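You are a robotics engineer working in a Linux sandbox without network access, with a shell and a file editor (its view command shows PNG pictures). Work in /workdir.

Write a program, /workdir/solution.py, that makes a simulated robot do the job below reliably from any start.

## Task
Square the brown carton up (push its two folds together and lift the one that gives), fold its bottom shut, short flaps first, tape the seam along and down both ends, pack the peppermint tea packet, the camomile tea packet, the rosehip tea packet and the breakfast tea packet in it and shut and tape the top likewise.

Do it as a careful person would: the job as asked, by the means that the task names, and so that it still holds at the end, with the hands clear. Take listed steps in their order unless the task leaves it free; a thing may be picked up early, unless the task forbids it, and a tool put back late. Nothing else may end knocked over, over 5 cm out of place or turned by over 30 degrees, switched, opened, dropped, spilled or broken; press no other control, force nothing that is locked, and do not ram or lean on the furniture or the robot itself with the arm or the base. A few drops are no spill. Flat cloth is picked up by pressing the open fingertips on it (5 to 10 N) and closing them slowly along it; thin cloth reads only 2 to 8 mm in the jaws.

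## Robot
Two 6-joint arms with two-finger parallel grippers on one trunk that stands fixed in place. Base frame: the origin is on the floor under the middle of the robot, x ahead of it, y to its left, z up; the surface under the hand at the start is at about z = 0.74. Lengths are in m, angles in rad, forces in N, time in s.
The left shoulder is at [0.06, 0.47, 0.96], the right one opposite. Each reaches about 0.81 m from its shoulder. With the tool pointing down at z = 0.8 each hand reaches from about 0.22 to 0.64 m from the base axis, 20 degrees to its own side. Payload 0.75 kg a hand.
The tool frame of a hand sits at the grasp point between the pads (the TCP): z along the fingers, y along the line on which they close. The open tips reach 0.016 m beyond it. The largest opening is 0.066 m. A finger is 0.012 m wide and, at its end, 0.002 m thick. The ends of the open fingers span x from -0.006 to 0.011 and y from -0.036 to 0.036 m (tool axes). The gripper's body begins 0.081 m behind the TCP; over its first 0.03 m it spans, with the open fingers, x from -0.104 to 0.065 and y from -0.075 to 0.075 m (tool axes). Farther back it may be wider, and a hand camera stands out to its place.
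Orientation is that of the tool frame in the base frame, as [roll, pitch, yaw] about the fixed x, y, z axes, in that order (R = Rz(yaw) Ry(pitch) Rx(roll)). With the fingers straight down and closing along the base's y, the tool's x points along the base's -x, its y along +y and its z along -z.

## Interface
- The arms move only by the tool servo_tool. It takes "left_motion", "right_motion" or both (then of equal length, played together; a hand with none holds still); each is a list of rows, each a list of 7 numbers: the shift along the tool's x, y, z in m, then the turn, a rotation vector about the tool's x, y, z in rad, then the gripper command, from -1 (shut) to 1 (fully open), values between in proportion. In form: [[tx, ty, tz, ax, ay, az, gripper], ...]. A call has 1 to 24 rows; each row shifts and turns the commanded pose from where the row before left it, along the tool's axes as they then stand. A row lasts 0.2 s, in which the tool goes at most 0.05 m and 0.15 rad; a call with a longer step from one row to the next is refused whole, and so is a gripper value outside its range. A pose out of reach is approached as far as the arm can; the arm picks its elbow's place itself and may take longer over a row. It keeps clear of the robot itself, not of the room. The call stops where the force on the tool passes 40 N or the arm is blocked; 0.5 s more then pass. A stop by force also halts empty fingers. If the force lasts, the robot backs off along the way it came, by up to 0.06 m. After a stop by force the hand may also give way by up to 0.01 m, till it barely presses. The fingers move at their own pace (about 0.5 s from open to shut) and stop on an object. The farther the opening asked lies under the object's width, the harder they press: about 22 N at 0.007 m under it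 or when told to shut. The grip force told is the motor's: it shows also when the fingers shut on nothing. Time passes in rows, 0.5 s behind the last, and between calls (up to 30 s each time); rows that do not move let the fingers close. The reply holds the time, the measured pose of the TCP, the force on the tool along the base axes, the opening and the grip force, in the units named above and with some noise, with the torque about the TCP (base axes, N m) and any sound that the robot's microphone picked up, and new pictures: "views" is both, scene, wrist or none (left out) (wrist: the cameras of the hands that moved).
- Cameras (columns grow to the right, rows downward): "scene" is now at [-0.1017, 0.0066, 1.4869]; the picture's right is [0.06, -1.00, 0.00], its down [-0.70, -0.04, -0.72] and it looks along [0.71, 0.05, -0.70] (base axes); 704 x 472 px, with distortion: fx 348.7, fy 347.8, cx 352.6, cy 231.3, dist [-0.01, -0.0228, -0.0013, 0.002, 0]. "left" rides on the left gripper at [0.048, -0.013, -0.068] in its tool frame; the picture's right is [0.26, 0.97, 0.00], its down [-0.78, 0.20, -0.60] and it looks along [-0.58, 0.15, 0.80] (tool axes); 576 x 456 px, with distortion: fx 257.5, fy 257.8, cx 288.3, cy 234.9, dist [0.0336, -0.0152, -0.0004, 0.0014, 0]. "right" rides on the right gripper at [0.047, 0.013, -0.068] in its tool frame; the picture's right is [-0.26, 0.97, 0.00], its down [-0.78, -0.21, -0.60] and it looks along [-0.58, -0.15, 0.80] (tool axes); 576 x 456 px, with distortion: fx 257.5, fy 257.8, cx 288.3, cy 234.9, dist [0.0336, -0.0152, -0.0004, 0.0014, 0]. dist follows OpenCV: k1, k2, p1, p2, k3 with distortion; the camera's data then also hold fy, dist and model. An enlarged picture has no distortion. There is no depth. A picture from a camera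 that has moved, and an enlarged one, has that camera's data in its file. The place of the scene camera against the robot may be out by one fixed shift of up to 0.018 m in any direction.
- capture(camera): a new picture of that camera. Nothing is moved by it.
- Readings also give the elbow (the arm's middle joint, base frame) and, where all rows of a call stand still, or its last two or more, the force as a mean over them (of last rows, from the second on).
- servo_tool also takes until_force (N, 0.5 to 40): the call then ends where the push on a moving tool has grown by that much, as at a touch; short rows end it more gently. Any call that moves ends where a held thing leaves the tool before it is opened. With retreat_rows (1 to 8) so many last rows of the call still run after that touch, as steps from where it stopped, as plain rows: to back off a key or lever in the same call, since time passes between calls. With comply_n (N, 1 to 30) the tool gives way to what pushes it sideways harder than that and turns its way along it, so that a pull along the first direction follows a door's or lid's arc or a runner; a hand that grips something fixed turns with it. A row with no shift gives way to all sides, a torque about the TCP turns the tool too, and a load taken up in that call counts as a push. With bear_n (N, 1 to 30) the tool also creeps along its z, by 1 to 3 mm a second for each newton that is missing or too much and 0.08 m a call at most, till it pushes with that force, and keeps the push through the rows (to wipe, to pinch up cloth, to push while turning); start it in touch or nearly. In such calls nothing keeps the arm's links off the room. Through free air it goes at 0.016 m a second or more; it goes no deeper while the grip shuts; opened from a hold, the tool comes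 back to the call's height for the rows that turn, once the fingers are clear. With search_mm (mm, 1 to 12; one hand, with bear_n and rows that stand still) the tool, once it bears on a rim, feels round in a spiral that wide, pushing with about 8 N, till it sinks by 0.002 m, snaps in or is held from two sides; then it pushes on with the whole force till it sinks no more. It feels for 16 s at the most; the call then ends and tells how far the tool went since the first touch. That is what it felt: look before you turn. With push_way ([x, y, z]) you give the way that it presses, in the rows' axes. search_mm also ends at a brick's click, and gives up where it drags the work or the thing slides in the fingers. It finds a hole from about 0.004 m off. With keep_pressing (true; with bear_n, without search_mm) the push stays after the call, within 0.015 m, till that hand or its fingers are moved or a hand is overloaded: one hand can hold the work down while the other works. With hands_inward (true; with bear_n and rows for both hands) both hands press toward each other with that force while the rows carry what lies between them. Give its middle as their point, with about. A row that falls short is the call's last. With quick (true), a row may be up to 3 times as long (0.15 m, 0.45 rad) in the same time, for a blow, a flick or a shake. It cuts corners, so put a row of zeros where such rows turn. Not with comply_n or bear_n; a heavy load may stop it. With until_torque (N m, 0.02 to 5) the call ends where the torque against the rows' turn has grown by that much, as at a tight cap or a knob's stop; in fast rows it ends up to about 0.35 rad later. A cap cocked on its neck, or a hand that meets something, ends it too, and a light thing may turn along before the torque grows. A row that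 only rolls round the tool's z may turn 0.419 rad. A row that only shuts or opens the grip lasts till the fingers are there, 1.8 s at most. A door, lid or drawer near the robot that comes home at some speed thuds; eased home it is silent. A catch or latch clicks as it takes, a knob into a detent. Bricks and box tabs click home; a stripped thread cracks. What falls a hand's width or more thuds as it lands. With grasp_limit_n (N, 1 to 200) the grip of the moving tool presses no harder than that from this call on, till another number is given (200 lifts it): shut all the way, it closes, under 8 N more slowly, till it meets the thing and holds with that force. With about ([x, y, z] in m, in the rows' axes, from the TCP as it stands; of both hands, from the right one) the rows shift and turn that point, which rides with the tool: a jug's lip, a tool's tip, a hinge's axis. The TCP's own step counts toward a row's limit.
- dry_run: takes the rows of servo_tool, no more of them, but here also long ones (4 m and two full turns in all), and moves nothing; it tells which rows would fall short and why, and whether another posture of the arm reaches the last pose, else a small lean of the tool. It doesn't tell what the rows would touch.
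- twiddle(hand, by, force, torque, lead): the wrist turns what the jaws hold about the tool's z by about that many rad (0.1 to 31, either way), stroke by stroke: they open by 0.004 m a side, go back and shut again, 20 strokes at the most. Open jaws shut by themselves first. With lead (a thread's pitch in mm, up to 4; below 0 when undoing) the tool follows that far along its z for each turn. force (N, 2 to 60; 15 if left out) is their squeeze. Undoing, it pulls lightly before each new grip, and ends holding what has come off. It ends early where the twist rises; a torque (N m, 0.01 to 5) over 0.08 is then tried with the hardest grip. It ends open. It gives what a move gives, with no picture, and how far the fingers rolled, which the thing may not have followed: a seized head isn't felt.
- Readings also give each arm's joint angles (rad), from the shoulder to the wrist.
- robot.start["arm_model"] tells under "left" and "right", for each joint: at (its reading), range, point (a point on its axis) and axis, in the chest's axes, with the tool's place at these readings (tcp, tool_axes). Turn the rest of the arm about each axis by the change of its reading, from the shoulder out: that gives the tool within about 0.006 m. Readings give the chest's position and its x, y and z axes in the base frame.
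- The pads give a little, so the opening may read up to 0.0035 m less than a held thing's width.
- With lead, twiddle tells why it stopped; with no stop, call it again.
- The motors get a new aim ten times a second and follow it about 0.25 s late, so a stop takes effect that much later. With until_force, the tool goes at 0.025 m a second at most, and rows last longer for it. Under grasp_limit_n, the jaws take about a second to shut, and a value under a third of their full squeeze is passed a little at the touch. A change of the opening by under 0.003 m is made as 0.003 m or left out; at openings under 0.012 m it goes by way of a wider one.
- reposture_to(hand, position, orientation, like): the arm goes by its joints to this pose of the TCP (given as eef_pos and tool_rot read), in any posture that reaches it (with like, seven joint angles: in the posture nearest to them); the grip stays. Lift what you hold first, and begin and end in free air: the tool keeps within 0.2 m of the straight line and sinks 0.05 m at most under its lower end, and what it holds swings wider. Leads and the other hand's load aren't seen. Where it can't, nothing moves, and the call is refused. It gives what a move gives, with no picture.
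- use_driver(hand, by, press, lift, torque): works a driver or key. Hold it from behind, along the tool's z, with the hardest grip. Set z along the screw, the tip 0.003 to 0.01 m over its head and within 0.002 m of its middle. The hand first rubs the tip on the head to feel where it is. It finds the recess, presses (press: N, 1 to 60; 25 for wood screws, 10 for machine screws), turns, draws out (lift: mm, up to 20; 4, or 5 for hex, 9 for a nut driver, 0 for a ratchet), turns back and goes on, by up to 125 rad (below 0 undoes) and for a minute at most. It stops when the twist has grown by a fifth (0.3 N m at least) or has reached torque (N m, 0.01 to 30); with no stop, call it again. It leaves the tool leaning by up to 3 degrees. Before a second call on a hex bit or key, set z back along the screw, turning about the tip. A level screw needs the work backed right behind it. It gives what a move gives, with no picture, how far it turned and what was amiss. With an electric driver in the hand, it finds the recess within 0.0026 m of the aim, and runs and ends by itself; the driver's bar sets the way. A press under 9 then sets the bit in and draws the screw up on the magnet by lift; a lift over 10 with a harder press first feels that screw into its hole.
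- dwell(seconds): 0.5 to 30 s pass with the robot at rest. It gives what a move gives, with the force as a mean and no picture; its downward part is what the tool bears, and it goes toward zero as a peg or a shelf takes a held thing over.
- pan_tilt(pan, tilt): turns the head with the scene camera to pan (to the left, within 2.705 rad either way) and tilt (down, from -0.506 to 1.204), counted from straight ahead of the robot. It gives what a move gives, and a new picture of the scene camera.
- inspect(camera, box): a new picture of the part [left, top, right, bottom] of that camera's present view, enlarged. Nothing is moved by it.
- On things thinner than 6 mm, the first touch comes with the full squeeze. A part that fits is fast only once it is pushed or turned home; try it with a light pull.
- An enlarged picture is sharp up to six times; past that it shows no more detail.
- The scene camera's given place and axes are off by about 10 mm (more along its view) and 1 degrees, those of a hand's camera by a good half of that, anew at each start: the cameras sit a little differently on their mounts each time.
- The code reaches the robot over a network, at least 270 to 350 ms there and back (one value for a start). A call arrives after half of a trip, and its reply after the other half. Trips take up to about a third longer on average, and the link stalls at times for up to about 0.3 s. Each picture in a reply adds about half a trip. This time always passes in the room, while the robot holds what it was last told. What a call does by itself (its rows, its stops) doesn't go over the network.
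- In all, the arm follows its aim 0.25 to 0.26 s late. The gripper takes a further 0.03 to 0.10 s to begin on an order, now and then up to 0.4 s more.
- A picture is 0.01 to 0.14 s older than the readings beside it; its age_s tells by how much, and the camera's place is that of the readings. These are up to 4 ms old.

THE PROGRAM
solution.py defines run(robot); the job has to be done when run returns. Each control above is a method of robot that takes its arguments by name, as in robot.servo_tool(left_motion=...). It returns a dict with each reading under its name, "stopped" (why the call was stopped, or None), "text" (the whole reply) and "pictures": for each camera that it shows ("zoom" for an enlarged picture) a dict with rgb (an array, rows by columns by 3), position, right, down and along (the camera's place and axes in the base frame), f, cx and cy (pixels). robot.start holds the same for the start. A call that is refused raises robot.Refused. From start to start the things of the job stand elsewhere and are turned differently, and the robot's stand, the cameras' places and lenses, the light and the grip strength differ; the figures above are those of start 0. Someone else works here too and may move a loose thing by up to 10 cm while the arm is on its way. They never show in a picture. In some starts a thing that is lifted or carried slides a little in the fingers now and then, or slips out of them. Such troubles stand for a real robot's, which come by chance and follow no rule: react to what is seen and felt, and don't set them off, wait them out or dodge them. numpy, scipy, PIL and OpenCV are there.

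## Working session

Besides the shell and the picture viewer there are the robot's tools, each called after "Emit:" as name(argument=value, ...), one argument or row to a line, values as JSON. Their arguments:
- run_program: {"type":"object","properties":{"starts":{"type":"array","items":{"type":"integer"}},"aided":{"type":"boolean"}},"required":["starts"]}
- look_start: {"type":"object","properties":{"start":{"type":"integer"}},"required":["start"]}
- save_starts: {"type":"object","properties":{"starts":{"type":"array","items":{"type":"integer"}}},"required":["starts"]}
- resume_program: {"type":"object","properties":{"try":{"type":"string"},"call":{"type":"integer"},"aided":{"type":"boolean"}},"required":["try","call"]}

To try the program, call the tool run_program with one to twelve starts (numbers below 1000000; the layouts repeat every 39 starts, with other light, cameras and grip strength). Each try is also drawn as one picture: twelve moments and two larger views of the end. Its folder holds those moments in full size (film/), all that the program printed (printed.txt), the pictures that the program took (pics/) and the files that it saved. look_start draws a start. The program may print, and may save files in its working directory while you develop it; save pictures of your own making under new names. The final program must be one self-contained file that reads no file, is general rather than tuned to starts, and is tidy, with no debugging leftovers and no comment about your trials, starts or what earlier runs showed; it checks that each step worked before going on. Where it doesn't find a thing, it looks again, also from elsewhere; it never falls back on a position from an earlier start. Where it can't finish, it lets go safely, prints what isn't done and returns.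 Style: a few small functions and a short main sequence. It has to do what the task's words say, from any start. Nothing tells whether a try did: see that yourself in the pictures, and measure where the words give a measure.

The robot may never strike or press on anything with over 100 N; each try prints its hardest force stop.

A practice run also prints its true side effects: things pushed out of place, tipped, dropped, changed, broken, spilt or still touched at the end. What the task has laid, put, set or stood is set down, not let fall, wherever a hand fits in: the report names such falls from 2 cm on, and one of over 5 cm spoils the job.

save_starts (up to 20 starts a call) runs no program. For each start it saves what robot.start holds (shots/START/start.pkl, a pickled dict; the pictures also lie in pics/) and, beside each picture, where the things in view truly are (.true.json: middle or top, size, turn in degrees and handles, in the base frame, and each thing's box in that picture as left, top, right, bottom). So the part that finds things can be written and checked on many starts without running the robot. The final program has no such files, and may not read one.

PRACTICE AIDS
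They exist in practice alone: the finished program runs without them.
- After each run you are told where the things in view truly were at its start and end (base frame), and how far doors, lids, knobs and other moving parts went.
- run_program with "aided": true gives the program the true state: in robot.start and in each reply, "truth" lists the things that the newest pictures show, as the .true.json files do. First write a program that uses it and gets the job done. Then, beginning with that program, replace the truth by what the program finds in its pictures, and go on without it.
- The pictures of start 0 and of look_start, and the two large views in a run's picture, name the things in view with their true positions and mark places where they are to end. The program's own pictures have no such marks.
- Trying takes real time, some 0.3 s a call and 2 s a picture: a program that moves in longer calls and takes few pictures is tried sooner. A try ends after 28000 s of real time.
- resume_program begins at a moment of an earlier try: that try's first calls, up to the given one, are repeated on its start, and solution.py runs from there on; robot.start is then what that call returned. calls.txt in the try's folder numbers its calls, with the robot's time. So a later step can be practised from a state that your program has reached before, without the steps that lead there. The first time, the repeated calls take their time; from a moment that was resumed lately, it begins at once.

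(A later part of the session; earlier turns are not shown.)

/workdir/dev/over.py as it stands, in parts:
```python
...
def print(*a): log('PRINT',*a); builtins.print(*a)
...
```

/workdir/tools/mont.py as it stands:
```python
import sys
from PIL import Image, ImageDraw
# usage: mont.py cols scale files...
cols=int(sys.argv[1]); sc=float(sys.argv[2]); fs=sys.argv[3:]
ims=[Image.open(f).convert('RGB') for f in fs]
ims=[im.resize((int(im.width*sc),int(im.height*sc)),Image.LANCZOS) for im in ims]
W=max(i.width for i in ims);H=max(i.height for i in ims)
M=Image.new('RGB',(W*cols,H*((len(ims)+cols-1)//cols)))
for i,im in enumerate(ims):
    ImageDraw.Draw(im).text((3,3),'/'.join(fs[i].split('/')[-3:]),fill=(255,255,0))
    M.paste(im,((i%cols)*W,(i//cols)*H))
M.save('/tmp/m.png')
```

Emit:
run_program(
  starts=[182,183,184,185,186,187,188,189,190,191],
)

```text
start 182: the program ran to its end; ended at 1260 s after 491 calls; force stops 1, the hardest at 40 N; side effects: none; picture: runs/089_start182/film.png
truly, at the start (base frame, m): peppermint tea packet middle [0.485, 0.069, 0.759], turned 3.0 degrees; brown carton inside top [0.443, -0.082, 0.818], turned -108.0 degrees; camomile tea packet middle [0.406, 0.237, 0.759], turned 84.0 degrees; rosehip tea packet middle [0.691, 0.243, 0.759], turned -32.0 degrees; breakfast tea packet middle [0.583, 0.193, 0.759], turned -86.0 degrees; brown carton back bottom flap middle [0.355, -0.211, 0.751], turned to 0.0 degrees (shut 90.0, open 0.0); brown carton front bottom flap middle [0.4, -0.068, 0.742], turned to 0.0 degrees (shut 90.0, open 0.0); brown carton left bottom flap middle [0.415, -0.036, 0.748], turned to 0.0 degrees (shut 90.0, open 0.0); brown carton back wall middle [0.437, -0.237, 0.751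], turned to 178.0 degrees (shut 90.0, open 0.0); brown carton left wall middle [0.493, -0.061, 0.748], turned to 2.0 degrees (shut 90.0, open 0.0); brown carton back top flap middle [0.519, -0.263, 0.751], turned to 0.0 degrees (shut 90.0, open 0.0); brown carton front top flap middle [0.565, -0.121, 0.742], turned to 0.0 degrees (shut 90.0, open 0.0); brown carton left top flap middle [0.572, -0.086, 0.748], turned to 0.0 degrees (shut 90.0, open 0.0)
truly, at the end (base frame, m): brown carton middle [0.472, -0.054, 0.79], turned -34.0 degrees; peppermint tea packet middle [0.488, -0.189, 0.766], turned -124.0 degrees; camomile tea packet middle [0.353, -0.085, 0.766], turned 59.0 degrees; rosehip tea packet middle [0.395, -0.118, 0.766], turned 60.0 degrees; breakfast tea packet middle [0.437, -0.151, 0.765], turned 59.0 degrees; red tape gun middle [0.534, -0.455, 0.769], turned 15.0 degrees
truly, parts that move: brown carton back bottom flap turns from 90 (shut) to 0 (open) degrees: 0 at the start, -1.5 to 90.3 on the way, 90 at the end; brown carton front bottom flap turns from 90 (shut) to 0 (open) degrees: 0 at the start, -1.6 to 90.7 on the way, 90 at the end; brown carton left bottom flap turns from 90 (shut) to 0 (open) degrees: 0 at the start, 0 to 104.4 on the way, 89.7 at the end; brown carton back wall turns from 90 (shut) to 0 (open) degrees: 178 at the start, 45 to 178 on the way, 92.5 at the end; brown carton left wall turns from 90 (shut) to 0 (open) degrees: 2 at the start, 2 to 135 on the way, 87.5 at the end; brown carton back top flap turns from 90 (shut) to 0 (open) degrees: 0 at the start, 0 to 90.3 on the way, 90 at the end; brown carton front top flap turns from 90 (shut) to 0 (open) degrees: 0 at the start, -0.5 to 90.3 on the way, 89.3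 at the end; brown carton left top flap turns from 90 (shut) to 0 (open) degrees: 0 at the start, 0 to 90 on the way, 89.7 at the end
square up: a move was stopped: stopped in row 10 (left hand): the force on the tool passed its limit at 40 N (the readings are from after the stop); the commanded pose is now the measured one
square up: the left hand is not where it was sent
The carton is packed and taped.

start 183: the program ran to its end; ended at 1167 s after 428 calls; force stops 0; side effects: none; picture: runs/089_start183/film.png
truly, at the start (base frame, m): brown carton middle [0.478, -0.171, 0.742], turned -94.0 degrees; peppermint tea packet middle [0.409, 0.013, 0.759], turned -56.0 degrees; brown carton inside top [0.436, -0.168, 0.818], turned -94.0 degrees; camomile tea packet middle [0.387, 0.124, 0.759], turned -110.0 degrees; rosehip tea packet middle [0.516, 0.024, 0.759], turned -147.0 degrees; breakfast tea packet middle [0.526, 0.17, 0.759], turned 150.0 degrees; brown carton left bottom flap middle [0.398, -0.13, 0.748], turned to 0.0 degrees (shut 90.0, open 0.0); brown carton front bottom flap middle [0.392, -0.165, 0.742], turned to 0.0 degrees (shut 90.0, open 0.0); brown carton left wall middle [0.48, -0.136, 0.748], turned to 2.0 degrees (shut 90.0, open 0.0); brown carton back bottom flap middle [0.383, -0.315, 0.751], turned to 0.0 degrees (shut 90.0, open 0.0); brown carton back wall middle [0.469, -0.32, 0.751], turned to 178.0 degrees (shut 90.0, open 0.0); brown carton left top flap middle [0.563, -0.141, 0.748], turned to 0.0 degrees (shut 90.0, open 0.0); brown carton front top flap middle [0.564, -0.176, 0.742], turned to 0.0 degrees (shut 90.0, open 0.0); brown carton back top flap middle [0.555, -0.326, 0.751], turned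 to 0.0 degrees (shut 90.0, open 0.0)
truly, at the end (base frame, m): brown carton middle [0.418, -0.052, 0.79], turned -34.0 degrees; peppermint tea packet middle [0.437, -0.178, 0.766], turned 53.0 degrees; camomile tea packet middle [0.299, -0.082, 0.766], turned 59.0 degrees; rosehip tea packet middle [0.342, -0.115, 0.766], turned 58.0 degrees; breakfast tea packet middle [0.384, -0.15, 0.765], turned 55.0 degrees; red tape gun middle [0.454, -0.522, 0.769], turned 13.0 degrees
truly, parts that move: brown carton left bottom flap turns from 90 (shut) to 0 (open) degrees: 0 at the start, 0 to 103.4 on the way, 89.7 at the end; brown carton front bottom flap turns from 90 (shut) to 0 (open) degrees: 0 at the start, -1.5 to 90.7 on the way, 90 at the end; brown carton left wall turns from 90 (shut) to 0 (open) degrees: 2 at the start, 2 to 135 on the way, 87.6 at the end; brown carton back bottom flap turns from 90 (shut) to 0 (open) degrees: 0 at the start, -1.5 to 90.3 on the way, 90 at the end; brown carton back wall turns from 90 (shut) to 0 (open) degrees: 178 at the start, 45 to 178 on the way, 92.4 at the end; brown carton left top flap turns from 90 (shut) to 0 (open) degrees: 0 at the start, 0 to 90 on the way, 89.7 at the end; brown carton front top flap turns from 90 (shut) to 0 (open) degrees: 0 at the start, -1.1 to 90.3 on the way, 90 at the end; brown carton back top flap turns from 90 (shut) to 0 (open) degrees: 0 at the start, -0.1 to 90.1 on the way, 89.8 at the end
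The carton is packed and taped.

start 184: the program ran to its end; ended at 1085 s after 412 calls; force stops 0; side effects: none; picture: runs/089_start184/film.png
truly, at the start (base frame, m): brown carton middle [0.438, -0.094, 0.742], turned -89.0 degrees; peppermint tea packet middle [0.347, 0.184, 0.759], turned -4.0 degrees; brown carton inside top [0.396, -0.094, 0.818], turned -89.0 degrees; camomile tea packet middle [0.47, 0.312, 0.759], turned -43.0 degrees; rosehip tea packet middle [0.492, 0.157, 0.759], turned 72.0 degrees; breakfast tea packet middle [0.655, 0.24, 0.759], turned -165.0 degrees; brown carton left bottom flap middle [0.355, -0.06, 0.748], turned to 0.0 degrees (shut 90.0, open 0.0); brown carton front bottom flap middle [0.352, -0.095, 0.742], turned to 0.0 degrees (shut 90.0, open 0.0); brown carton left wall middle [0.438, -0.058, 0.748], turned to 2.0 degrees (shut 90.0, open 0.0); brown carton back bottom flap middle [0.355, -0.245, 0.751], turned to 0.0 degrees (shut 90.0, open 0.0); brown carton left top flap middle [0.52, -0.057, 0.748], turned to 0.0 degrees (shut 90.0, open 0.0); brown carton front top flap middle [0.525, -0.092, 0.742], turned to 0.0 degrees (shut 90.0, open 0.0); brown carton back wall middle [0.442, -0.243, 0.751], turned to 178.0 degrees (shut 90.0, open 0.0)
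truly, at the end (base frame, m): brown carton middle [0.422, -0.054, 0.79], turned -34.0 degrees; peppermint tea packet middle [0.439, -0.185, 0.766], turned -126.0 degrees; camomile tea packet middle [0.301, -0.089, 0.766], turned -120.0 degrees; rosehip tea packet middle [0.345, -0.12, 0.766], turned -121.0 degrees; breakfast tea packet middle [0.388, -0.15, 0.765], turned 56.0 degrees
truly, parts that move: brown carton left bottom flap turns from 90 (shut) to 0 (open) degrees: 0 at the start, 0 to 103.4 on the way, 89.7 at the end; brown carton front bottom flap turns from 90 (shut) to 0 (open) degrees: 0 at the start, -1.5 to 90.6 on the way, 90 at the end; brown carton left wall turns from 90 (shut) to 0 (open) degrees: 2 at the start, 2 to 135 on the way, 87.5 at the end; brown carton back bottom flap turns from 90 (shut) to 0 (open) degrees: 0 at the start, -1.5 to 90.3 on the way, 90 at the end; brown carton left top flap turns from 90 (shut) to 0 (open) degrees: 0 at the start, 0 to 90 on the way, 89.7 at the end; brown carton front top flap turns from 90 (shut) to 0 (open) degrees: 0 at the start, -1.6 to 90.3 on the way, 89.7 at the end; brown carton back wall turns from 90 (shut) to 0 (open) degrees: 178 at the start, 45 to 178 on the way, 92.5 at the end; brown carton right bottom flap turns from 90 (shut) to 0 (open) degrees: -0 at the start, -0 to 97.4 on the way, 89.7 at the end
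The carton is packed and taped.

start 185: the program ran to its end; ended at 1140 s after 431 calls; force stops 0; side effects: none; picture: runs/089_start185/film.png
truly, at the start (base frame, m): brown carton middle [0.483, -0.099, 0.742], turned -87.0 degrees; peppermint tea packet middle [0.265, -0.005, 0.759], turned -49.0 degrees; brown carton inside top [0.441, -0.101, 0.818], turned -87.0 degrees; camomile tea packet middle [0.333, 0.31, 0.759], turned -130.0 degrees; rosehip tea packet middle [0.34, 0.099, 0.759], turned 0.0 degrees; breakfast tea packet middle [0.455, 0.26, 0.759], turned 11.0 degrees; brown carton left bottom flap middle [0.399, -0.067, 0.748], turned to 0.0 degrees (shut 90.0, open 0.0); brown carton front bottom flap middle [0.397, -0.103, 0.742], turned to 0.0 degrees (shut 90.0, open 0.0); brown carton back bottom flap middle [0.404, -0.252, 0.751], turned to 0.0 degrees (shut 90.0, open 0.0); brown carton left wall middle [0.481, -0.063, 0.748], turned to 2.0 degrees (shut 90.0, open 0.0); brown carton back wall middle [0.49, -0.248, 0.751], turned to 178.0 degrees (shut 90.0, open 0.0); brown carton left top flap middle [0.564, -0.059, 0.748], turned to 0.0 degrees (shut 90.0, open 0.0); brown carton front top flap middle [0.569, -0.094, 0.742], turned to 0.0 degrees (shut 90.0, open 0.0); brown carton back top flap middle [0.576, -0.244, 0.751], turned to 0.0 degrees (shut 90.0, open 0.0)
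truly, at the end (base frame, m): peppermint tea packet middle [0.441, -0.174, 0.766], turned 55.0 degrees; camomile tea packet middle [0.299, -0.085, 0.766], turned -119.0 degrees; rosehip tea packet middle [0.346, -0.115, 0.765], turned 60.0 degrees; breakfast tea packet middle [0.392, -0.141, 0.765], turned 59.0 degrees; red tape gun middle [0.56, -0.483, 0.769], turned 18.0 degrees
truly, parts that move: brown carton left bottom flap turns from 90 (shut) to 0 (open) degrees: 0 at the start, 0 to 103.4 on the way, 89.7 at the end; brown carton front bottom flap turns from 90 (shut) to 0 (open) degrees: 0 at the start, -1.5 to 90.7 on the way, 90 at the end; brown carton back bottom flap turns from 90 (shut) to 0 (open) degrees: 0 at the start, -1.5 to 90.3 on the way, 90 at the end; brown carton left wall turns from 90 (shut) to 0 (open) degrees: 2 at the start, 2 to 135 on the way, 87.5 at the end; brown carton back wall turns from 90 (shut) to 0 (open) degrees: 178 at the start, 45 to 178 on the way, 92.5 at the end; brown carton left top flap turns from 90 (shut) to 0 (open) degrees: 0 at the start, 0 to 91.1 on the way, 89.9 at the end; brown carton front top flap turns from 90 (shut) to 0 (open) degrees: 0 at the start, -0.7 to 90.3 on the way, 90.2 at the end; brown carton back top flap turns from 90 (shut) to 0 (open) degrees: 0 at the start, 0 to 90.3 on the way, 90.1 at the end
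lay ready: the peppermint tea has been moved
The carton is packed and taped.

start 186: the program ran to its end; ended at 1138 s after 446 calls; force stops 0; side effects: none; picture: runs/089_start186/film.png
truly, at the start (base frame, m): brown carton middle [0.368, -0.075, 0.742], turned -94.0 degrees; peppermint tea packet middle [0.492, 0.256, 0.759], turned -27.0 degrees; brown carton inside top [0.326, -0.073, 0.818], turned -94.0 degrees; camomile tea packet middle [0.34, 0.291, 0.759], turned -148.0 degrees; rosehip tea packet middle [0.381, 0.11, 0.759], turned 86.0 degrees; breakfast tea packet middle [0.607, 0.231, 0.759], turned 142.0 degrees; brown carton left wall middle [0.37, -0.04, 0.748], turned to 2.0 degrees (shut 90.0, open 0.0); brown carton left bottom flap middle [0.288, -0.035, 0.748], turned to 0.0 degrees (shut 90.0, open 0.0); brown carton front bottom flap middle [0.282, -0.07, 0.742], turned to 0.0 degrees (shut 90.0, open 0.0); brown carton left top flap middle [0.452, -0.046, 0.748], turned to 0.0 degrees (shut 90.0, open 0.0); brown carton front top flap middle [0.454, -0.081, 0.742], turned to 0.0 degrees (shut 90.0, open 0.0); brown carton back wall middle [0.358, -0.225, 0.751], turned to 178.0 degrees (shut 90.0, open 0.0); brown carton back bottom flap middle [0.272, -0.219, 0.751], turned to 0.0 degrees (shut 90.0, open 0.0); brown carton back top flap middle [0.444, -0.23, 0.751], turned to 0.0 degrees (shut 90.0, open 0.0); leaflet middle [0.694, -0.085, 0.873], turned -84.0 degrees; red tape gun middle [0.409, -0.465, 0.769], turned 9.0 degrees
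truly, at the end (base frame, m): brown carton middle [0.422, -0.053, 0.79], turned -33.0 degrees; peppermint tea packet middle [0.439, -0.184, 0.766], turned -126.0 degrees; camomile tea packet middle [0.302, -0.087, 0.766], turned 59.0 degrees; rosehip tea packet middle [0.348, -0.117, 0.766], turned 59.0 degrees; breakfast tea packet middle [0.389, -0.151, 0.765], turned -123.0 degrees; red tape gun middle [0.414, -0.453, 0.769], turned 27.0 degrees
truly, parts that move: brown carton left wall turns from 90 (shut) to 0 (open) degrees: 2 at the start, 2 to 135 on the way, 87.5 at the end; brown carton left bottom flap turns from 90 (shut) to 0 (open) degrees: 0 at the start, 0 to 103.1 on the way, 89.7 at the end; brown carton front bottom flap turns from 90 (shut) to 0 (open) degrees: 0 at the start, -1.5 to 90.5 on the way, 90 at the end; brown carton left top flap turns from 90 (shut) to 0 (open) degrees: 0 at the start, 0 to 94.4 on the way, 89.7 at the end; brown carton front top flap turns from 90 (shut) to 0 (open) degrees: 0 at the start, -0.8 to 90.4 on the way, 89.6 at the end; brown carton back wall turns from 90 (shut) to 0 (open) degrees: 178 at the start, 45 to 178 on the way, 92.5 at the end; brown carton back bottom flap turns from 90 (shut) to 0 (open) degrees: 0 at the start, -1.5 to 90.3 on the way, 90 at the end; brown carton back top flap turns from 90 (shut) to 0 (open) degrees: 0 at the start, 0 to 90.3 on the way, 90 at the end
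pack: the rosehip tea has been moved
The carton is packed and taped.

start 187: the program ran to its end; ended at 1112 s after 428 calls; force stops 0; side effects: none; picture: runs/089_start187/film.png
truly, at the start (base frame, m): brown carton middle [0.371, -0.038, 0.742], turned -93.0 degrees; peppermint tea packet middle [0.328, 0.157, 0.759], turned 53.0 degrees; brown carton inside top [0.329, -0.036, 0.818], turned -93.0 degrees; camomile tea packet middle [0.316, 0.34, 0.759], turned 39.0 degrees; rosehip tea packet middle [0.438, 0.254, 0.759], turned -147.0 degrees; breakfast tea packet middle [0.572, 0.324, 0.759], turned 132.0 degrees; brown carton left bottom flap middle [0.291, 0.001, 0.748], turned to 0.0 degrees (shut 90.0, open 0.0); brown carton front bottom flap middle [0.285, -0.033, 0.742], turned to 0.0 degrees (shut 90.0, open 0.0); brown carton left wall middle [0.373, -0.003, 0.748], turned to 2.0 degrees (shut 90.0, open 0.0); brown carton left top flap middle [0.455, -0.008, 0.748], turned to 0.0 degrees (shut 90.0, open 0.0); brown carton front top flap middle [0.457, -0.043, 0.742], turned to 0.0 degrees (shut 90.0, open 0.0); brown carton back bottom flap middle [0.277, -0.183, 0.751], turned to 0.0 degrees (shut 90.0, open 0.0); brown carton back wall middle [0.363, -0.188, 0.751], turned to 178.0 degrees (shut 90.0, open 0.0); brown carton back top flap middle [0.449, -0.193, 0.751], turned to 0.0 degrees (shut 90.0, open 0.0)
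truly, at the end (base frame, m): brown carton middle [0.421, -0.051, 0.79], turned -34.0 degrees; peppermint tea packet middle [0.437, -0.181, 0.766], turned 52.0 degrees; camomile tea packet middle [0.304, -0.078, 0.766], turned 58.0 degrees; rosehip tea packet middle [0.344, -0.114, 0.766], turned 57.0 degrees; breakfast tea packet middle [0.383, -0.149, 0.765], turned 57.0 degrees
truly, parts that move: brown carton left bottom flap turns from 90 (shut) to 0 (open) degrees: 0 at the start, 0 to 102.8 on the way, 89.7 at the end; brown carton front bottom flap turns from 90 (shut) to 0 (open) degrees: 0 at the start, -1.5 to 90.6 on the way, 90 at the end; brown carton left wall turns from 90 (shut) to 0 (open) degrees: 2 at the start, 2 to 135 on the way, 87.5 at the end; brown carton left top flap turns from 90 (shut) to 0 (open) degrees: 0 at the start, 0 to 92.2 on the way, 89.7 at the end; brown carton front top flap turns from 90 (shut) to 0 (open) degrees: 0 at the start, -0.2 to 90.3 on the way, 89.5 at the end; brown carton back bottom flap turns from 90 (shut) to 0 (open) degrees: 0 at the start, -1.5 to 90.3 on the way, 90 at the end; brown carton back wall turns from 90 (shut) to 0 (open) degrees: 178 at the start, 45 to 178 on the way, 92.5 at the end; brown carton back top flap turns from 90 (shut) to 0 (open) degrees: 0 at the start, 0 to 90.3 on the way, 90 at the end
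The carton is packed and taped.

start 188: the program ran to its end; ended at 1236 s after 452 calls; force stops 0; side effects: none; picture: runs/089_start188/film.png
truly, at the start (base frame, m): brown carton middle [0.401, -0.256, 0.742], turned -57.0 degrees; peppermint tea packet middle [0.418, 0.265, 0.759], turned -159.0 degrees; brown carton inside top [0.366, -0.278, 0.818], turned -57.0 degrees; camomile tea packet middle [0.366, 0.036, 0.759], turned 27.0 degrees; rosehip tea packet middle [0.496, -0.003, 0.759], turned 45.0 degrees; breakfast tea packet middle [0.613, -0.09, 0.759], turned 30.0 degrees; brown carton left wall middle [0.382, -0.226, 0.748], turned to 2.0 degrees (shut 90.0, open 0.0); brown carton left top flap middle [0.451, -0.181, 0.748], turned to 0.0 degrees (shut 90.0, open 0.0); brown carton left bottom flap middle [0.313, -0.271, 0.748], turned to 0.0 degrees (shut 90.0, open 0.0); brown carton front top flap middle [0.474, -0.209, 0.742], turned to 0.0 degrees (shut 90.0, open 0.0); brown carton front bottom flap middle [0.328, -0.302, 0.742], turned to 0.0 degrees (shut 90.0, open 0.0); brown carton back wall middle [0.482, -0.382, 0.751], turned to 178.0 degrees (shut 90.0, open 0.0); brown carton back top flap middle [0.555, -0.335, 0.751], turned to 0.0 degrees (shut 90.0, open 0.0); brown carton back bottom flap middle [0.41, -0.428, 0.751], turned to 0.0 degrees (shut 90.0, open 0.0)
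truly, at the end (base frame, m): brown carton middle [0.411, -0.043, 0.79], turned -33.0 degrees; peppermint tea packet middle [0.43, -0.171, 0.766], turned -126.0 degrees; camomile tea packet middle [0.29, -0.079, 0.766], turned 60.0 degrees; rosehip tea packet middle [0.333, -0.109, 0.766], turned -121.0 degrees; breakfast tea packet middle [0.377, -0.133, 0.764], turned 59.0 degrees; red tape gun middle [0.545, -0.552, 0.769], turned 27.0 degrees
truly, parts that move: brown carton left wall turns from 90 (shut) to 0 (open) degrees: 2 at the start, 2 to 135 on the way, 87.6 at the end; brown carton left top flap turns from 90 (shut) to 0 (open) degrees: 0 at the start, 0 to 91.4 on the way, 89.7 at the end; brown carton left bottom flap turns from 90 (shut) to 0 (open) degrees: 0 at the start, 0 to 103.8 on the way, 89.7 at the end; brown carton front top flap turns from 90 (shut) to 0 (open) degrees: 0 at the start, -1.3 to 90.3 on the way, 89.3 at the end; brown carton front bottom flap turns from 90 (shut) to 0 (open) degrees: 0 at the start, -1.5 to 90.7 on the way, 90 at the end; brown carton back wall turns from 90 (shut) to 0 (open) degrees: 178 at the start, 45 to 178 on the way, 92.4 at the end; brown carton back top flap turns from 90 (shut) to 0 (open) degrees: 0 at the start, -0.2 to 90.3 on the way, 89.8 at the end; brown carton back bottom flap turns from 90 (shut) to 0 (open) degrees: 0 at the start, -1.5 to 90.3 on the way, 90 at the end
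The carton is packed and taped.

start 189: the program ran to its end; ended at 1199 s after 453 calls; force stops 0; side effects: none; picture: runs/089_start189/film.png
truly, at the start (base frame, m): brown carton middle [0.352, -0.218, 0.742], turned -73.0 degrees; peppermint tea packet middle [0.433, 0.179, 0.759], turned -76.0 degrees; brown carton inside top [0.311, -0.23, 0.818], turned -73.0 degrees; camomile tea packet middle [0.31, 0.077, 0.759], turned -24.0 degrees; rosehip tea packet middle [0.348, -0.031, 0.759], turned 129.0 degrees; breakfast tea packet middle [0.504, -0.045, 0.759], turned -147.0 degrees; brown carton back top flap middle [0.477, -0.337, 0.751], turned to 0.0 degrees (shut 90.0, open 0.0); brown carton back wall middle [0.395, -0.361, 0.751], turned to 178.0 degrees (shut 90.0, open 0.0); brown carton front top flap middle [0.435, -0.193, 0.742], turned to 0.0 degrees (shut 90.0, open 0.0); brown carton left top flap middle [0.421, -0.16, 0.748], turned to 0.0 degrees (shut 90.0, open 0.0); brown carton left wall middle [0.342, -0.184, 0.748], turned to 2.0 degrees (shut 90.0, open 0.0); brown carton back bottom flap middle [0.312, -0.386, 0.751], turned to 0.0 degrees (shut 90.0, open 0.0); brown carton front bottom flap middle [0.269, -0.242, 0.742], turned to 0.0 degrees (shut 90.0, open 0.0); brown carton left bottom flap middle [0.263, -0.208, 0.748], turned to 0.0 degrees (shut 90.0, open 0.0); leaflet middle [0.704, -0.148, 0.873], turned -89.0 degrees; red tape gun middle [0.414, -0.553, 0.769], turned 9.0 degrees
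truly, at the end (base frame, m): brown carton middle [0.415, -0.052, 0.79], turned -34.0 degrees; peppermint tea packet middle [0.431, -0.185, 0.766], turned 55.0 degrees; camomile tea packet middle [0.295, -0.084, 0.766], turned 59.0 degrees; rosehip tea packet middle [0.339, -0.115, 0.766], turned -123.0 degrees; breakfast tea packet middle [0.383, -0.145, 0.765], turned 55.0 degrees; red tape gun middle [0.422, -0.543, 0.769], turned 10.0 degrees
truly, parts that move: brown carton back top flap turns from 90 (shut) to 0 (open) degrees: 0 at the start, 0 to 90.3 on the way, 90 at the end; brown carton back wall turns from 90 (shut) to 0 (open) degrees: 178 at the start, 45 to 178 on the way, 92.5 at the end; brown carton front top flap turns from 90 (shut) to 0 (open) degrees: 0 at the start, -0.5 to 90.4 on the way, 89.7 at the end; brown carton left top flap turns from 90 (shut) to 0 (open) degrees: 0 at the start, 0 to 93.6 on the way, 89.7 at the end; brown carton left wall turns from 90 (shut) to 0 (open) degrees: 2 at the start, 2 to 135 on the way, 87.5 at the end; brown carton back bottom flap turns from 90 (shut) to 0 (open) degrees: 0 at the start, -1.5 to 90.3 on the way, 90 at the end; brown carton front bottom flap turns from 90 (shut) to 0 (open) degrees: 0 at the start, -1.5 to 90.6 on the way, 90 at the end; brown carton left bottom flap turns from 90 (shut) to 0 (open) degrees: 0 at the start, 0 to 103.2 on the way, 89.7 at the end
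The carton is packed and taped.

start 190: the program ran to its end; ended at 1169 s after 432 calls; force stops 0; side effects: none; picture: runs/089_start190/film.png
truly, at the start (base frame, m): brown carton middle [0.318, -0.036, 0.742], turned -83.0 degrees; peppermint tea packet middle [0.255, 0.175, 0.759], turned -82.0 degrees; brown carton inside top [0.276, -0.041, 0.818], turned -83.0 degrees; camomile tea packet middle [0.419, 0.206, 0.759], turned 53.0 degrees; rosehip tea packet middle [0.333, 0.199, 0.759], turned 87.0 degrees; breakfast tea packet middle [0.537, 0.318, 0.759], turned -158.0 degrees; brown carton left wall middle [0.314, -0.001, 0.748], turned to 2.0 degrees (shut 90.0, open 0.0); brown carton left bottom flap middle [0.232, -0.011, 0.748], turned to 0.0 degrees (shut 90.0, open 0.0); brown carton front bottom flap middle [0.232, -0.046, 0.742], turned to 0.0 degrees (shut 90.0, open 0.0); brown carton left top flap middle [0.395, 0.009, 0.748], turned to 0.0 degrees (shut 90.0, open 0.0); brown carton front top flap middle [0.404, -0.025, 0.742], turned to 0.0 degrees (shut 90.0, open 0.0); brown carton back wall middle [0.337, -0.184, 0.751], turned to 178.0 degrees (shut 90.0, open 0.0); brown carton back bottom flap middle [0.251, -0.195, 0.751], turned to 0.0 degrees (shut 90.0, open 0.0); brown carton back top flap middle [0.422, -0.174, 0.751], turned to 0.0 degrees (shut 90.0, open 0.0); leaflet middle [0.688, 0.01, 0.873], turned -88.0 degrees
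truly, at the end (base frame, m): brown carton middle [0.424, -0.056, 0.79], turned -35.0 degrees; peppermint tea packet middle [0.439, -0.186, 0.766], turned -127.0 degrees; camomile tea packet middle [0.304, -0.085, 0.766], turned -122.0 degrees; rosehip tea packet middle [0.349, -0.117, 0.766], turned 58.0 degrees; breakfast tea packet middle [0.394, -0.145, 0.765], turned -123.0 degrees; red tape gun middle [0.557, -0.438, 0.769], turned 11.0 degrees
truly, parts that move: brown carton left wall turns from 90 (shut) to 0 (open) degrees: 2 at the start, 2 to 135 on the way, 87.5 at the end; brown carton left bottom flap turns from 90 (shut) to 0 (open) degrees: 0 at the start, 0 to 103.4 on the way, 89.7 at the end; brown carton front bottom flap turns from 90 (shut) to 0 (open) degrees: 0 at the start, -1.5 to 90.6 on the way, 90 at the end; brown carton left top flap turns from 90 (shut) to 0 (open) degrees: 0 at the start, 0 to 90.4 on the way, 89.7 at the end; brown carton front top flap turns from 90 (shut) to 0 (open) degrees: 0 at the start, -0.4 to 90.3 on the way, 89.7 at the end; brown carton back wall turns from 90 (shut) to 0 (open) degrees: 178 at the start, 45 to 178 on the way, 92.5 at the end; brown carton back bottom flap turns from 90 (shut) to 0 (open) degrees: 0 at the start, -1.5 to 90.3 on the way, 90 at the end; brown carton back top flap turns from 90 (shut) to 0 (open) degrees: 0 at the start, -0.5 to 90.3 on the way, 90 at the end
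The carton is packed and taped.

start 191: the program ran to its end; ended at 1142 s after 425 calls; force stops 0; side effects: none; picture: runs/089_start191/film.png
truly, at the start (base frame, m): brown carton middle [0.478, -0.157, 0.742], turned -99.0 degrees; peppermint tea packet middle [0.306, 0.031, 0.759], turned 175.0 degrees; brown carton inside top [0.437, -0.15, 0.818], turned -99.0 degrees; camomile tea packet middle [0.265, 0.146, 0.759], turned -37.0 degrees; rosehip tea packet middle [0.463, 0.031, 0.759], turned -168.0 degrees; breakfast tea packet middle [0.394, 0.136, 0.759], turned -54.0 degrees; brown carton left bottom flap middle [0.402, -0.109, 0.748], turned to 0.0 degrees (shut 90.0, open 0.0); brown carton front bottom flap middle [0.393, -0.143, 0.742], turned to 0.0 degrees (shut 90.0, open 0.0); brown carton back bottom flap middle [0.369, -0.291, 0.751], turned to 0.0 degrees (shut 90.0, open 0.0); brown carton left wall middle [0.484, -0.122, 0.748], turned to 2.0 degrees (shut 90.0, open 0.0); brown carton back wall middle [0.454, -0.305, 0.751], turned to 178.0 degrees (shut 90.0, open 0.0); brown carton left top flap middle [0.565, -0.135, 0.748], turned to 0.0 degrees (shut 90.0, open 0.0); brown carton front top flap middle [0.563, -0.171, 0.742], turned to 0.0 degrees (shut 90.0, open 0.0); brown carton back top flap middle [0.539, -0.319, 0.751], turned to 0.0 degrees (shut 90.0, open 0.0)
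truly, at the end (base frame, m): brown carton middle [0.417, -0.057, 0.79], turned -33.0 degrees; peppermint tea packet middle [0.435, -0.187, 0.766], turned -126.0 degrees; camomile tea packet middle [0.297, -0.089, 0.766], turned 60.0 degrees; rosehip tea packet middle [0.342, -0.118, 0.766], turned -121.0 degrees; breakfast tea packet middle [0.384, -0.149, 0.765], turned 58.0 degrees; red tape gun middle [0.508, -0.606, 0.769], turned 37.0 degrees
truly, parts that move: brown carton left bottom flap turns from 90 (shut) to 0 (open) degrees: 0 at the start, 0 to 103 on the way, 89.7 at the end; brown carton front bottom flap turns from 90 (shut) to 0 (open) degrees: 0 at the start, -1.5 to 90.6 on the way, 90 at the end; brown carton back bottom flap turns from 90 (shut) to 0 (open) degrees: 0 at the start, -1.5 to 90.3 on the way, 90 at the end; brown carton left wall turns from 90 (shut) to 0 (open) degrees: 2 at the start, 2 to 135 on the way, 87.6 at the end; brown carton back wall turns from 90 (shut) to 0 (open) degrees: 178 at the start, 45 to 178 on the way, 92.4 at the end; brown carton left top flap turns from 90 (shut) to 0 (open) degrees: 0 at the start, 0 to 92.2 on the way, 89.7 at the end; brown carton front top flap turns from 90 (shut) to 0 (open) degrees: 0 at the start, -1 to 90.4 on the way, 89.4 at the end; brown carton back top flap turns from 90 (shut) to 0 (open) degrees: 0 at the start, -0.3 to 90.3 on the way, 89.9 at the end
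The carton is packed and taped.
```

```bash
cd /workdir && cat tools/ends.py && python3 tools/ends.py 089 && python3 -c "
import cv2; print(cv2.imread('/tmp/m.png').shape)"; grep -n -i "stop" runs/089_start182/calls.txt | head; ls runs/089_start182 runs/089_start182/film
```

```text
import sys,glob,os,cv2,numpy as np
run=sys.argv[1]; tiles=[]
for d in sorted(glob.glob(f'runs/{run}_start*'),key=lambda s:int(s.split('start')[1])):
    P=sorted(glob.glob(d+'/pics/*.png'),key=lambda s:int(os.path.basename(s).split('_')[0]))
    idx=[i for i,p in enumerate(P) if p.endswith('_right.png') and int(os.path.basename(p).split('_')[0])>80]
    left=[i for i,p in enumerate(P) if p.endswith('_left.png') and int(os.path.basename(p).split('_')[0])>80]
    split=left[0] if left else len(P)
    use=[[i for i in idx if i<split][-1:],[i for i in idx if i>split][-1:]]
    row=[]
    for u in use:
        for k in (-1,0):
            if not u: row.append(np.zeros((190,200,3),np.uint8)); continue
            im=cv2.imread(P[u[0]+k]); h,w=im.shape[:2]
            im=im[int(h*.22):int(h*.86),int(w*.17):int(w*.83)] if k else im[int(h*.08):int(h*.85),int(w*.15):int(w*.85)]
            im=np.clip(im*(170/np.percentile(im,90)),0,255).astype(np.uint8)
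            row.append(cv2.resize(im,(200,190),interpolation=cv2.INTER_AREA))
    row=np.hstack(row); cv2.putText(row,d.split('start')[1],(3,16),0,.55,(0,255,255),2); tiles.append(row)
if len(tiles)%2: tiles.append(0*tiles[0])
cv2.imwrite('/tmp/m.png',np.vstack([np.hstack(tiles[i:i+2]) for i in range(0,len(tiles),2)]))
(950, 1600, 3)
runs/089_start182:
calls.txt
film
film.png
pics
printed.txt
solution.py

runs/089_start182/film:
00_0s.png
01_39s.png
02_110s.png
03_150s.png
04_236s.png
05_321s.png
06_463s.png
07_644s.png
08_788s.png
09_883s.png
10_1098s.png
11_1260s.png
```

View /workdir/runs/089_start182/film.png

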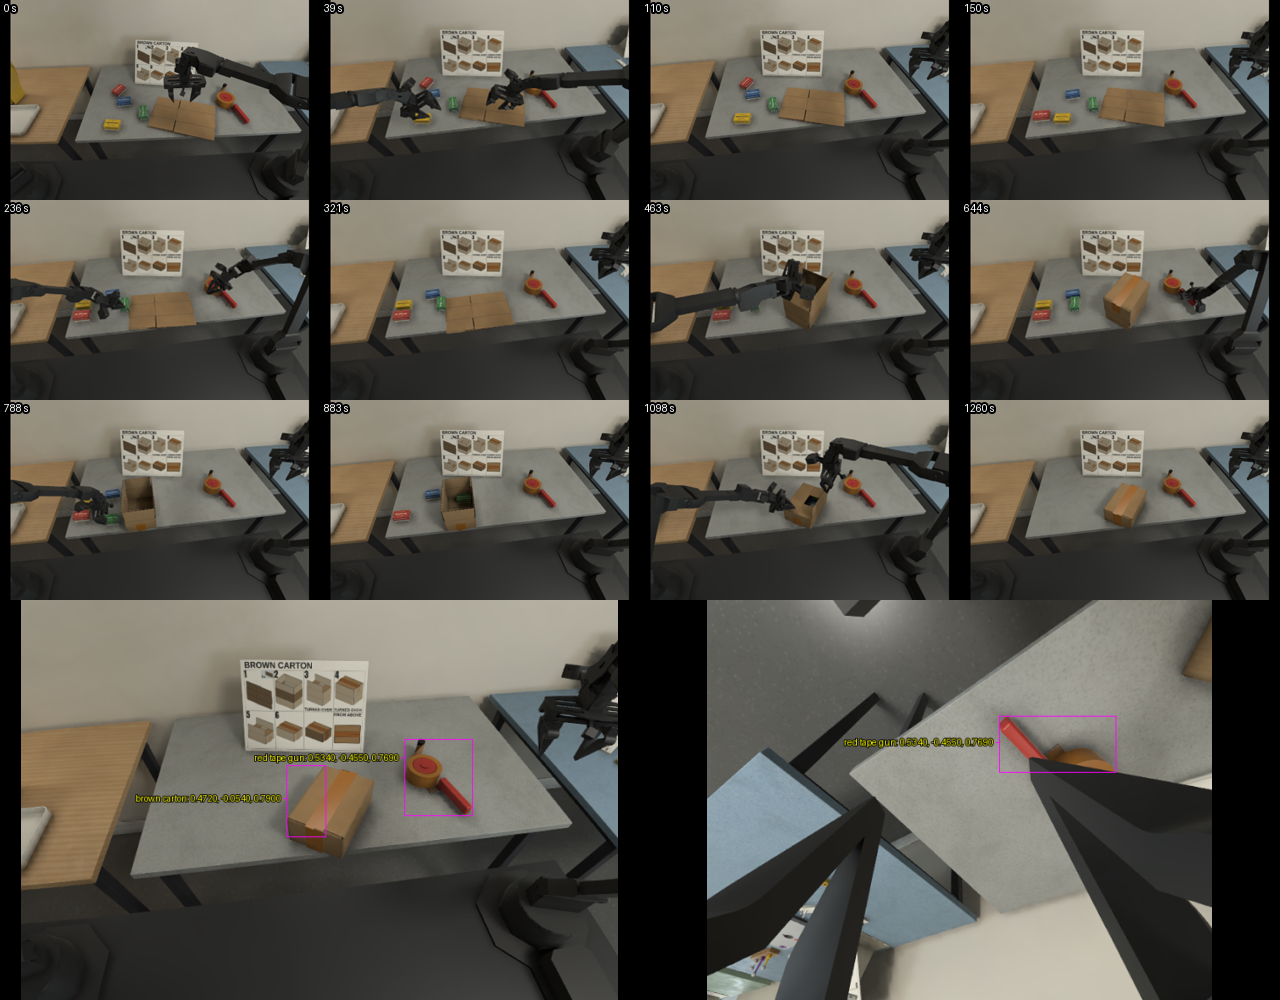

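View /tmp/m.png

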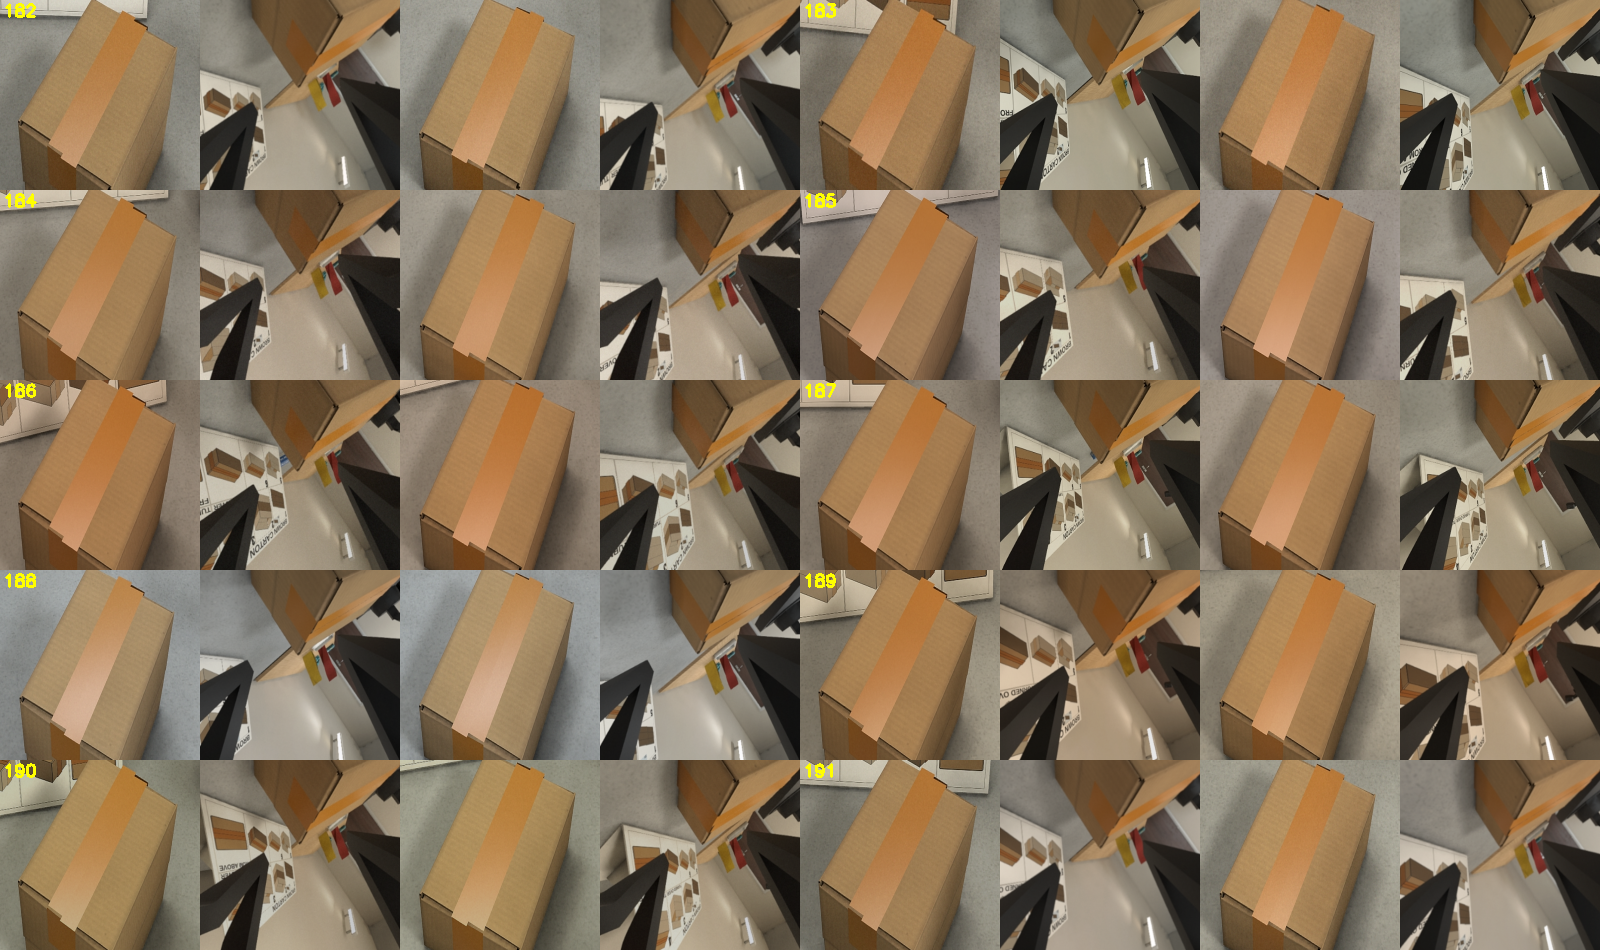

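```bash
cd /workdir && awk 'NR>=95 && NR<=175' runs/089_start182/calls.txt | cut -c1-150; grep -n "def square_up" -A48 solution.py
```

```text
95 250.7 s reposture_to
96 251.0 s inspect
97 258.3 s servo_tool
98 260.0 s reposture_to
99 261.3 s reposture_to
100 264.7 s servo_tool
101 265.1 s inspect
102 268.1 s servo_tool
103 269.9 s servo_tool
104 271.1 s servo_tool
105 273.1 s servo_tool
106 274.4 s servo_tool
107 276.4 s servo_tool
108 279.2 s servo_tool
109 280.9 s reposture_to
110 282.2 s reposture_to
111 287.9 s servo_tool
112 289.3 s servo_tool
113 290.3 s reposture_to
114 291.3 s reposture_to
115 291.6 s inspect
116 293.6 s inspect
117 295.7 s inspect
118 297.0 s inspect
119 298.1 s inspect
120 299.1 s inspect
121 301.4 s pan_tilt
122 302.7 s inspect
123 311.0 s servo_tool
124 311.3 s inspect
125 317.0 s servo_tool
126 321.5 s servo_tool
127 321.8 s inspect
128 324.0 s inspect
129 325.3 s inspect
130 327.3 s pan_tilt
131 328.3 s inspect
132 329.6 s inspect
133 330.9 s inspect
134 333.2 s pan_tilt
135 334.3 s inspect
136 341.1 s servo_tool
137 342.7 s reposture_to
138 344.0 s reposture_to
139 347.1 s servo_tool
140 347.4 s inspect
141 350.3 s servo_tool
142 351.5 s servo_tool
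143 353.0 s servo_tool
144 354.6 s servo_tool
145 356.6 s servo_tool
146 358.2 s servo_tool
147 360.0 s servo_tool
148 361.7 s servo_tool
149 363.3 s servo_tool
150 365.9 s servo_tool
151 368.4 s servo_tool
152 370.1 s reposture_to
153 374.5 s servo_tool
154 377.8 s servo_tool
155 383.4 s servo_tool
156 385.0 s servo_tool
157 388.2 s servo_tool
158 388.5 s inspect
159 390.1 s inspect
160 397.1 s servo_tool
161 398.9 s servo_tool
162 399.2 s inspect
163 401.2 s servo_tool
164 402.9 s servo_tool
165 408.6 s servo_tool
166 413.6 s servo_tool
167 416.0 s servo_tool
168 417.6 s servo_tool
169 419.8 s servo_tool
170 423.5 s servo_tool
171 423.8 s inspect
172 429.8 s servo_tool
173 430.1 s inspect
174 435.3 s servo_tool
175 439.6 s servo_tool
1021:def square_up(rig, bench):
1022-    """Push the two folds together and lift the one that gives, so far over that the carton springs back square."""
1023-    left, right = rig.arms
1024-    flat, angle = bench.lying_carton()
1025-    if angle < 20 and apart(flat, bench.flat_place)[0] > 0.03:
1026-        flat = lay_ready(rig, bench)
1027-    flat = flat @ shift(0.008)
1028-    arc = [(angle, 8), *((a, force) for a, force in ((12, 8), (13, 20), (32, 14), (45, 10), (60, 10), (72, 9), (84, 8)) if a > angle)]
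1029-    over = (110, 6), (124, 4), (137, 3)
1030-    paths = rig.approach({arm: [[Goal(at_fold(flat, arm.side, way, angle, 0.03, 0.09), grip),
1031-                                 *(at_fold(flat, arm.side, way, a) for a, _ in (*arc, *over))] for way in (1, -1)]
1032-                          for arm, grip in ((left, SHUT), (right, opening(GAUGE)))})
1033-    bench.confirm("carton")
1034-
1035-    def at(arm, *place):
1036-        return at_fold(flat, arm.side, np.sign(paths[arm][0].pose[2, 1]), *place)
1037-
1038-    def lifting(angle, force):
1039-        return Goal(at(right, angle), push=(flat @ turn(Y, -angle))[:3, :3] @ (-force, 0, min(angle / 40, 1.2)))
1040-
1041-    def bracing(angle, force):
1042-        return Goal(at(left), push=-lifting(angle, force).push * (1, 1, 0) - 3 * Z)
1043-
1044-    rig.move({left: [at(left, 0, 0.018, 0.01), at(left, 0, 0.018, 0.001), bracing(angle, 5)],
1045-              right: [at(right, angle, 0, 0.01), *2 * [Goal(at(right, angle), push=-3 * Z * (angle < 5))]]})
1046-    for stage in arc:
1047-        rig.move({left: [bracing(*stage)], right: [lifting(*stage)]}, tolerance=0.03)
1048-        slack = (rig.miss(right) - rig.miss(left)) @ unit((right.goal - left.goal)[:3, 3])
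1049-        require(slack > -0.014, "the finger has slipped off the fold")
1050-        if slack > 0.009:
1051-            rig.move({left: [bracing(angle, 8)], right: [lifting(angle, 8)]})
1052-            raise Trouble("the fold does not give")
1053-    rig.move({left: [at(left, 0, 0.015, 0.008), at(left, 0, 0.06, 0.1)], right: [lifting(90, 8), lifting(100, 8)]}, speed=0.08, tolerance=0.03)
1054-    rig.rest(left)
1055-    rig.go(right, *(lifting(*stage) for stage in over), tolerance=0.03)
1056-    rig.go(right, *(lifting(a, 3) for a in (120, 100, 86)), at(right, 86, 0.02, 0.1))
1057-    rig.rest(right)
1058-    bench.expect("carton", shift(z=WIDTH) @ flat)
1059-    require(bench.lying_carton()[1] > 70, "the carton has not stayed square")
1060-
1061-
1062-def stand_up(rig, bench):
1063-    """Take the squared carton by its upper wall, and stand it on its top flaps."""
1064-    arm = rig.right
1065-    flat, angle = bench.lying_carton()
1066-    B, v = lying(flat, angle), flat[:3, 1]
1067-    wall = apply(B, WIDTH * heading(angle) - 0.005 * Z)
1068-
1069-    def ways():
```

```bash
cd /workdir && cat tools/pic.py | head -30; python3 tools/pic.py 3 0.7 089_start182:96 089_start182:101 089_start182:115 089_start182:124 089_start182:127 089_start182:140 || python3 tools/pic.py 3 0.7 089_182:96 089_182:101 089_182:115 089_182:124 089_182:127 089_182:140; awk 'NR>=80 && NR<=95' runs/089_start182/calls.txt | tr '\n' ';'
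```

```text
#!/usr/bin/env python3
# pic.py cols scale run_start:call ...  -> /tmp/m.png  (picture taken by that call)
import sys,glob,subprocess,re
out=[]
for a in sys.argv[3:]:
    r,c=a.split(':'); r='/workdir/runs/'+r.replace('_','_start'); L=[l for l in open(r+'/calls.txt') if re.match(r'\s*\d+',l)]
    kind='zoom' if 'inspect' in L[int(c)-1] else 'scene' if 'pan_tilt' in L[int(c)-1] else 'hand'
    key={'zoom':'inspect','scene':'pan_tilt','hand':'capture'}[kind]; later=sum(key in l for l in L[int(c):])
    F=sorted((f for f in glob.glob(r+'/pics/*.png') if (kind in f if kind!='hand' else 'left' in f or 'right' in f)),key=lambda f:int(f.split('/')[-1].split('_')[0]))
    out.append(F[-1-later])
print(*[f.split('/')[-1] for f in out]); subprocess.run(['python3','/workdir/tools/mont.py',*sys.argv[1:3],*out])
115_zoom.png 121_zoom.png 136_zoom.png 146_zoom.png 150_zoom.png 163_zoom.png
80 222.8 s reposture_to;81 224.1 s reposture_to;82 227.1 s servo_tool;83 227.4 s inspect;84 230.7 s servo_tool;85 231.9 s servo_tool;86 233.2 s servo_tool;87 235.2 s servo_tool;88 236.4 s servo_tool;89 238.4 s servo_tool;90 241.2 s servo_tool;91 242.9 s reposture_to;92 244.2 s reposture_to;93 248.7 s servo_tool;94 249.7 s reposture_to;95 250.7 s reposture_to;Traceback (most recent call last):
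  File "/workdir/tools/pic.py", line 6, in <module>
    r,c=a.split(':'); r='/workdir/runs/'+r.replace('_','_start'); L=[l for l in open(r+'/calls.txt') if re.match(r'\s*\d+',l)]
                                                                                ~~~~^^^^^^^^^^^^^^^^
FileNotFoundError: [Errno 2] No such file or directory: '/workdir/runs/089_startstart182/calls.txt'
```

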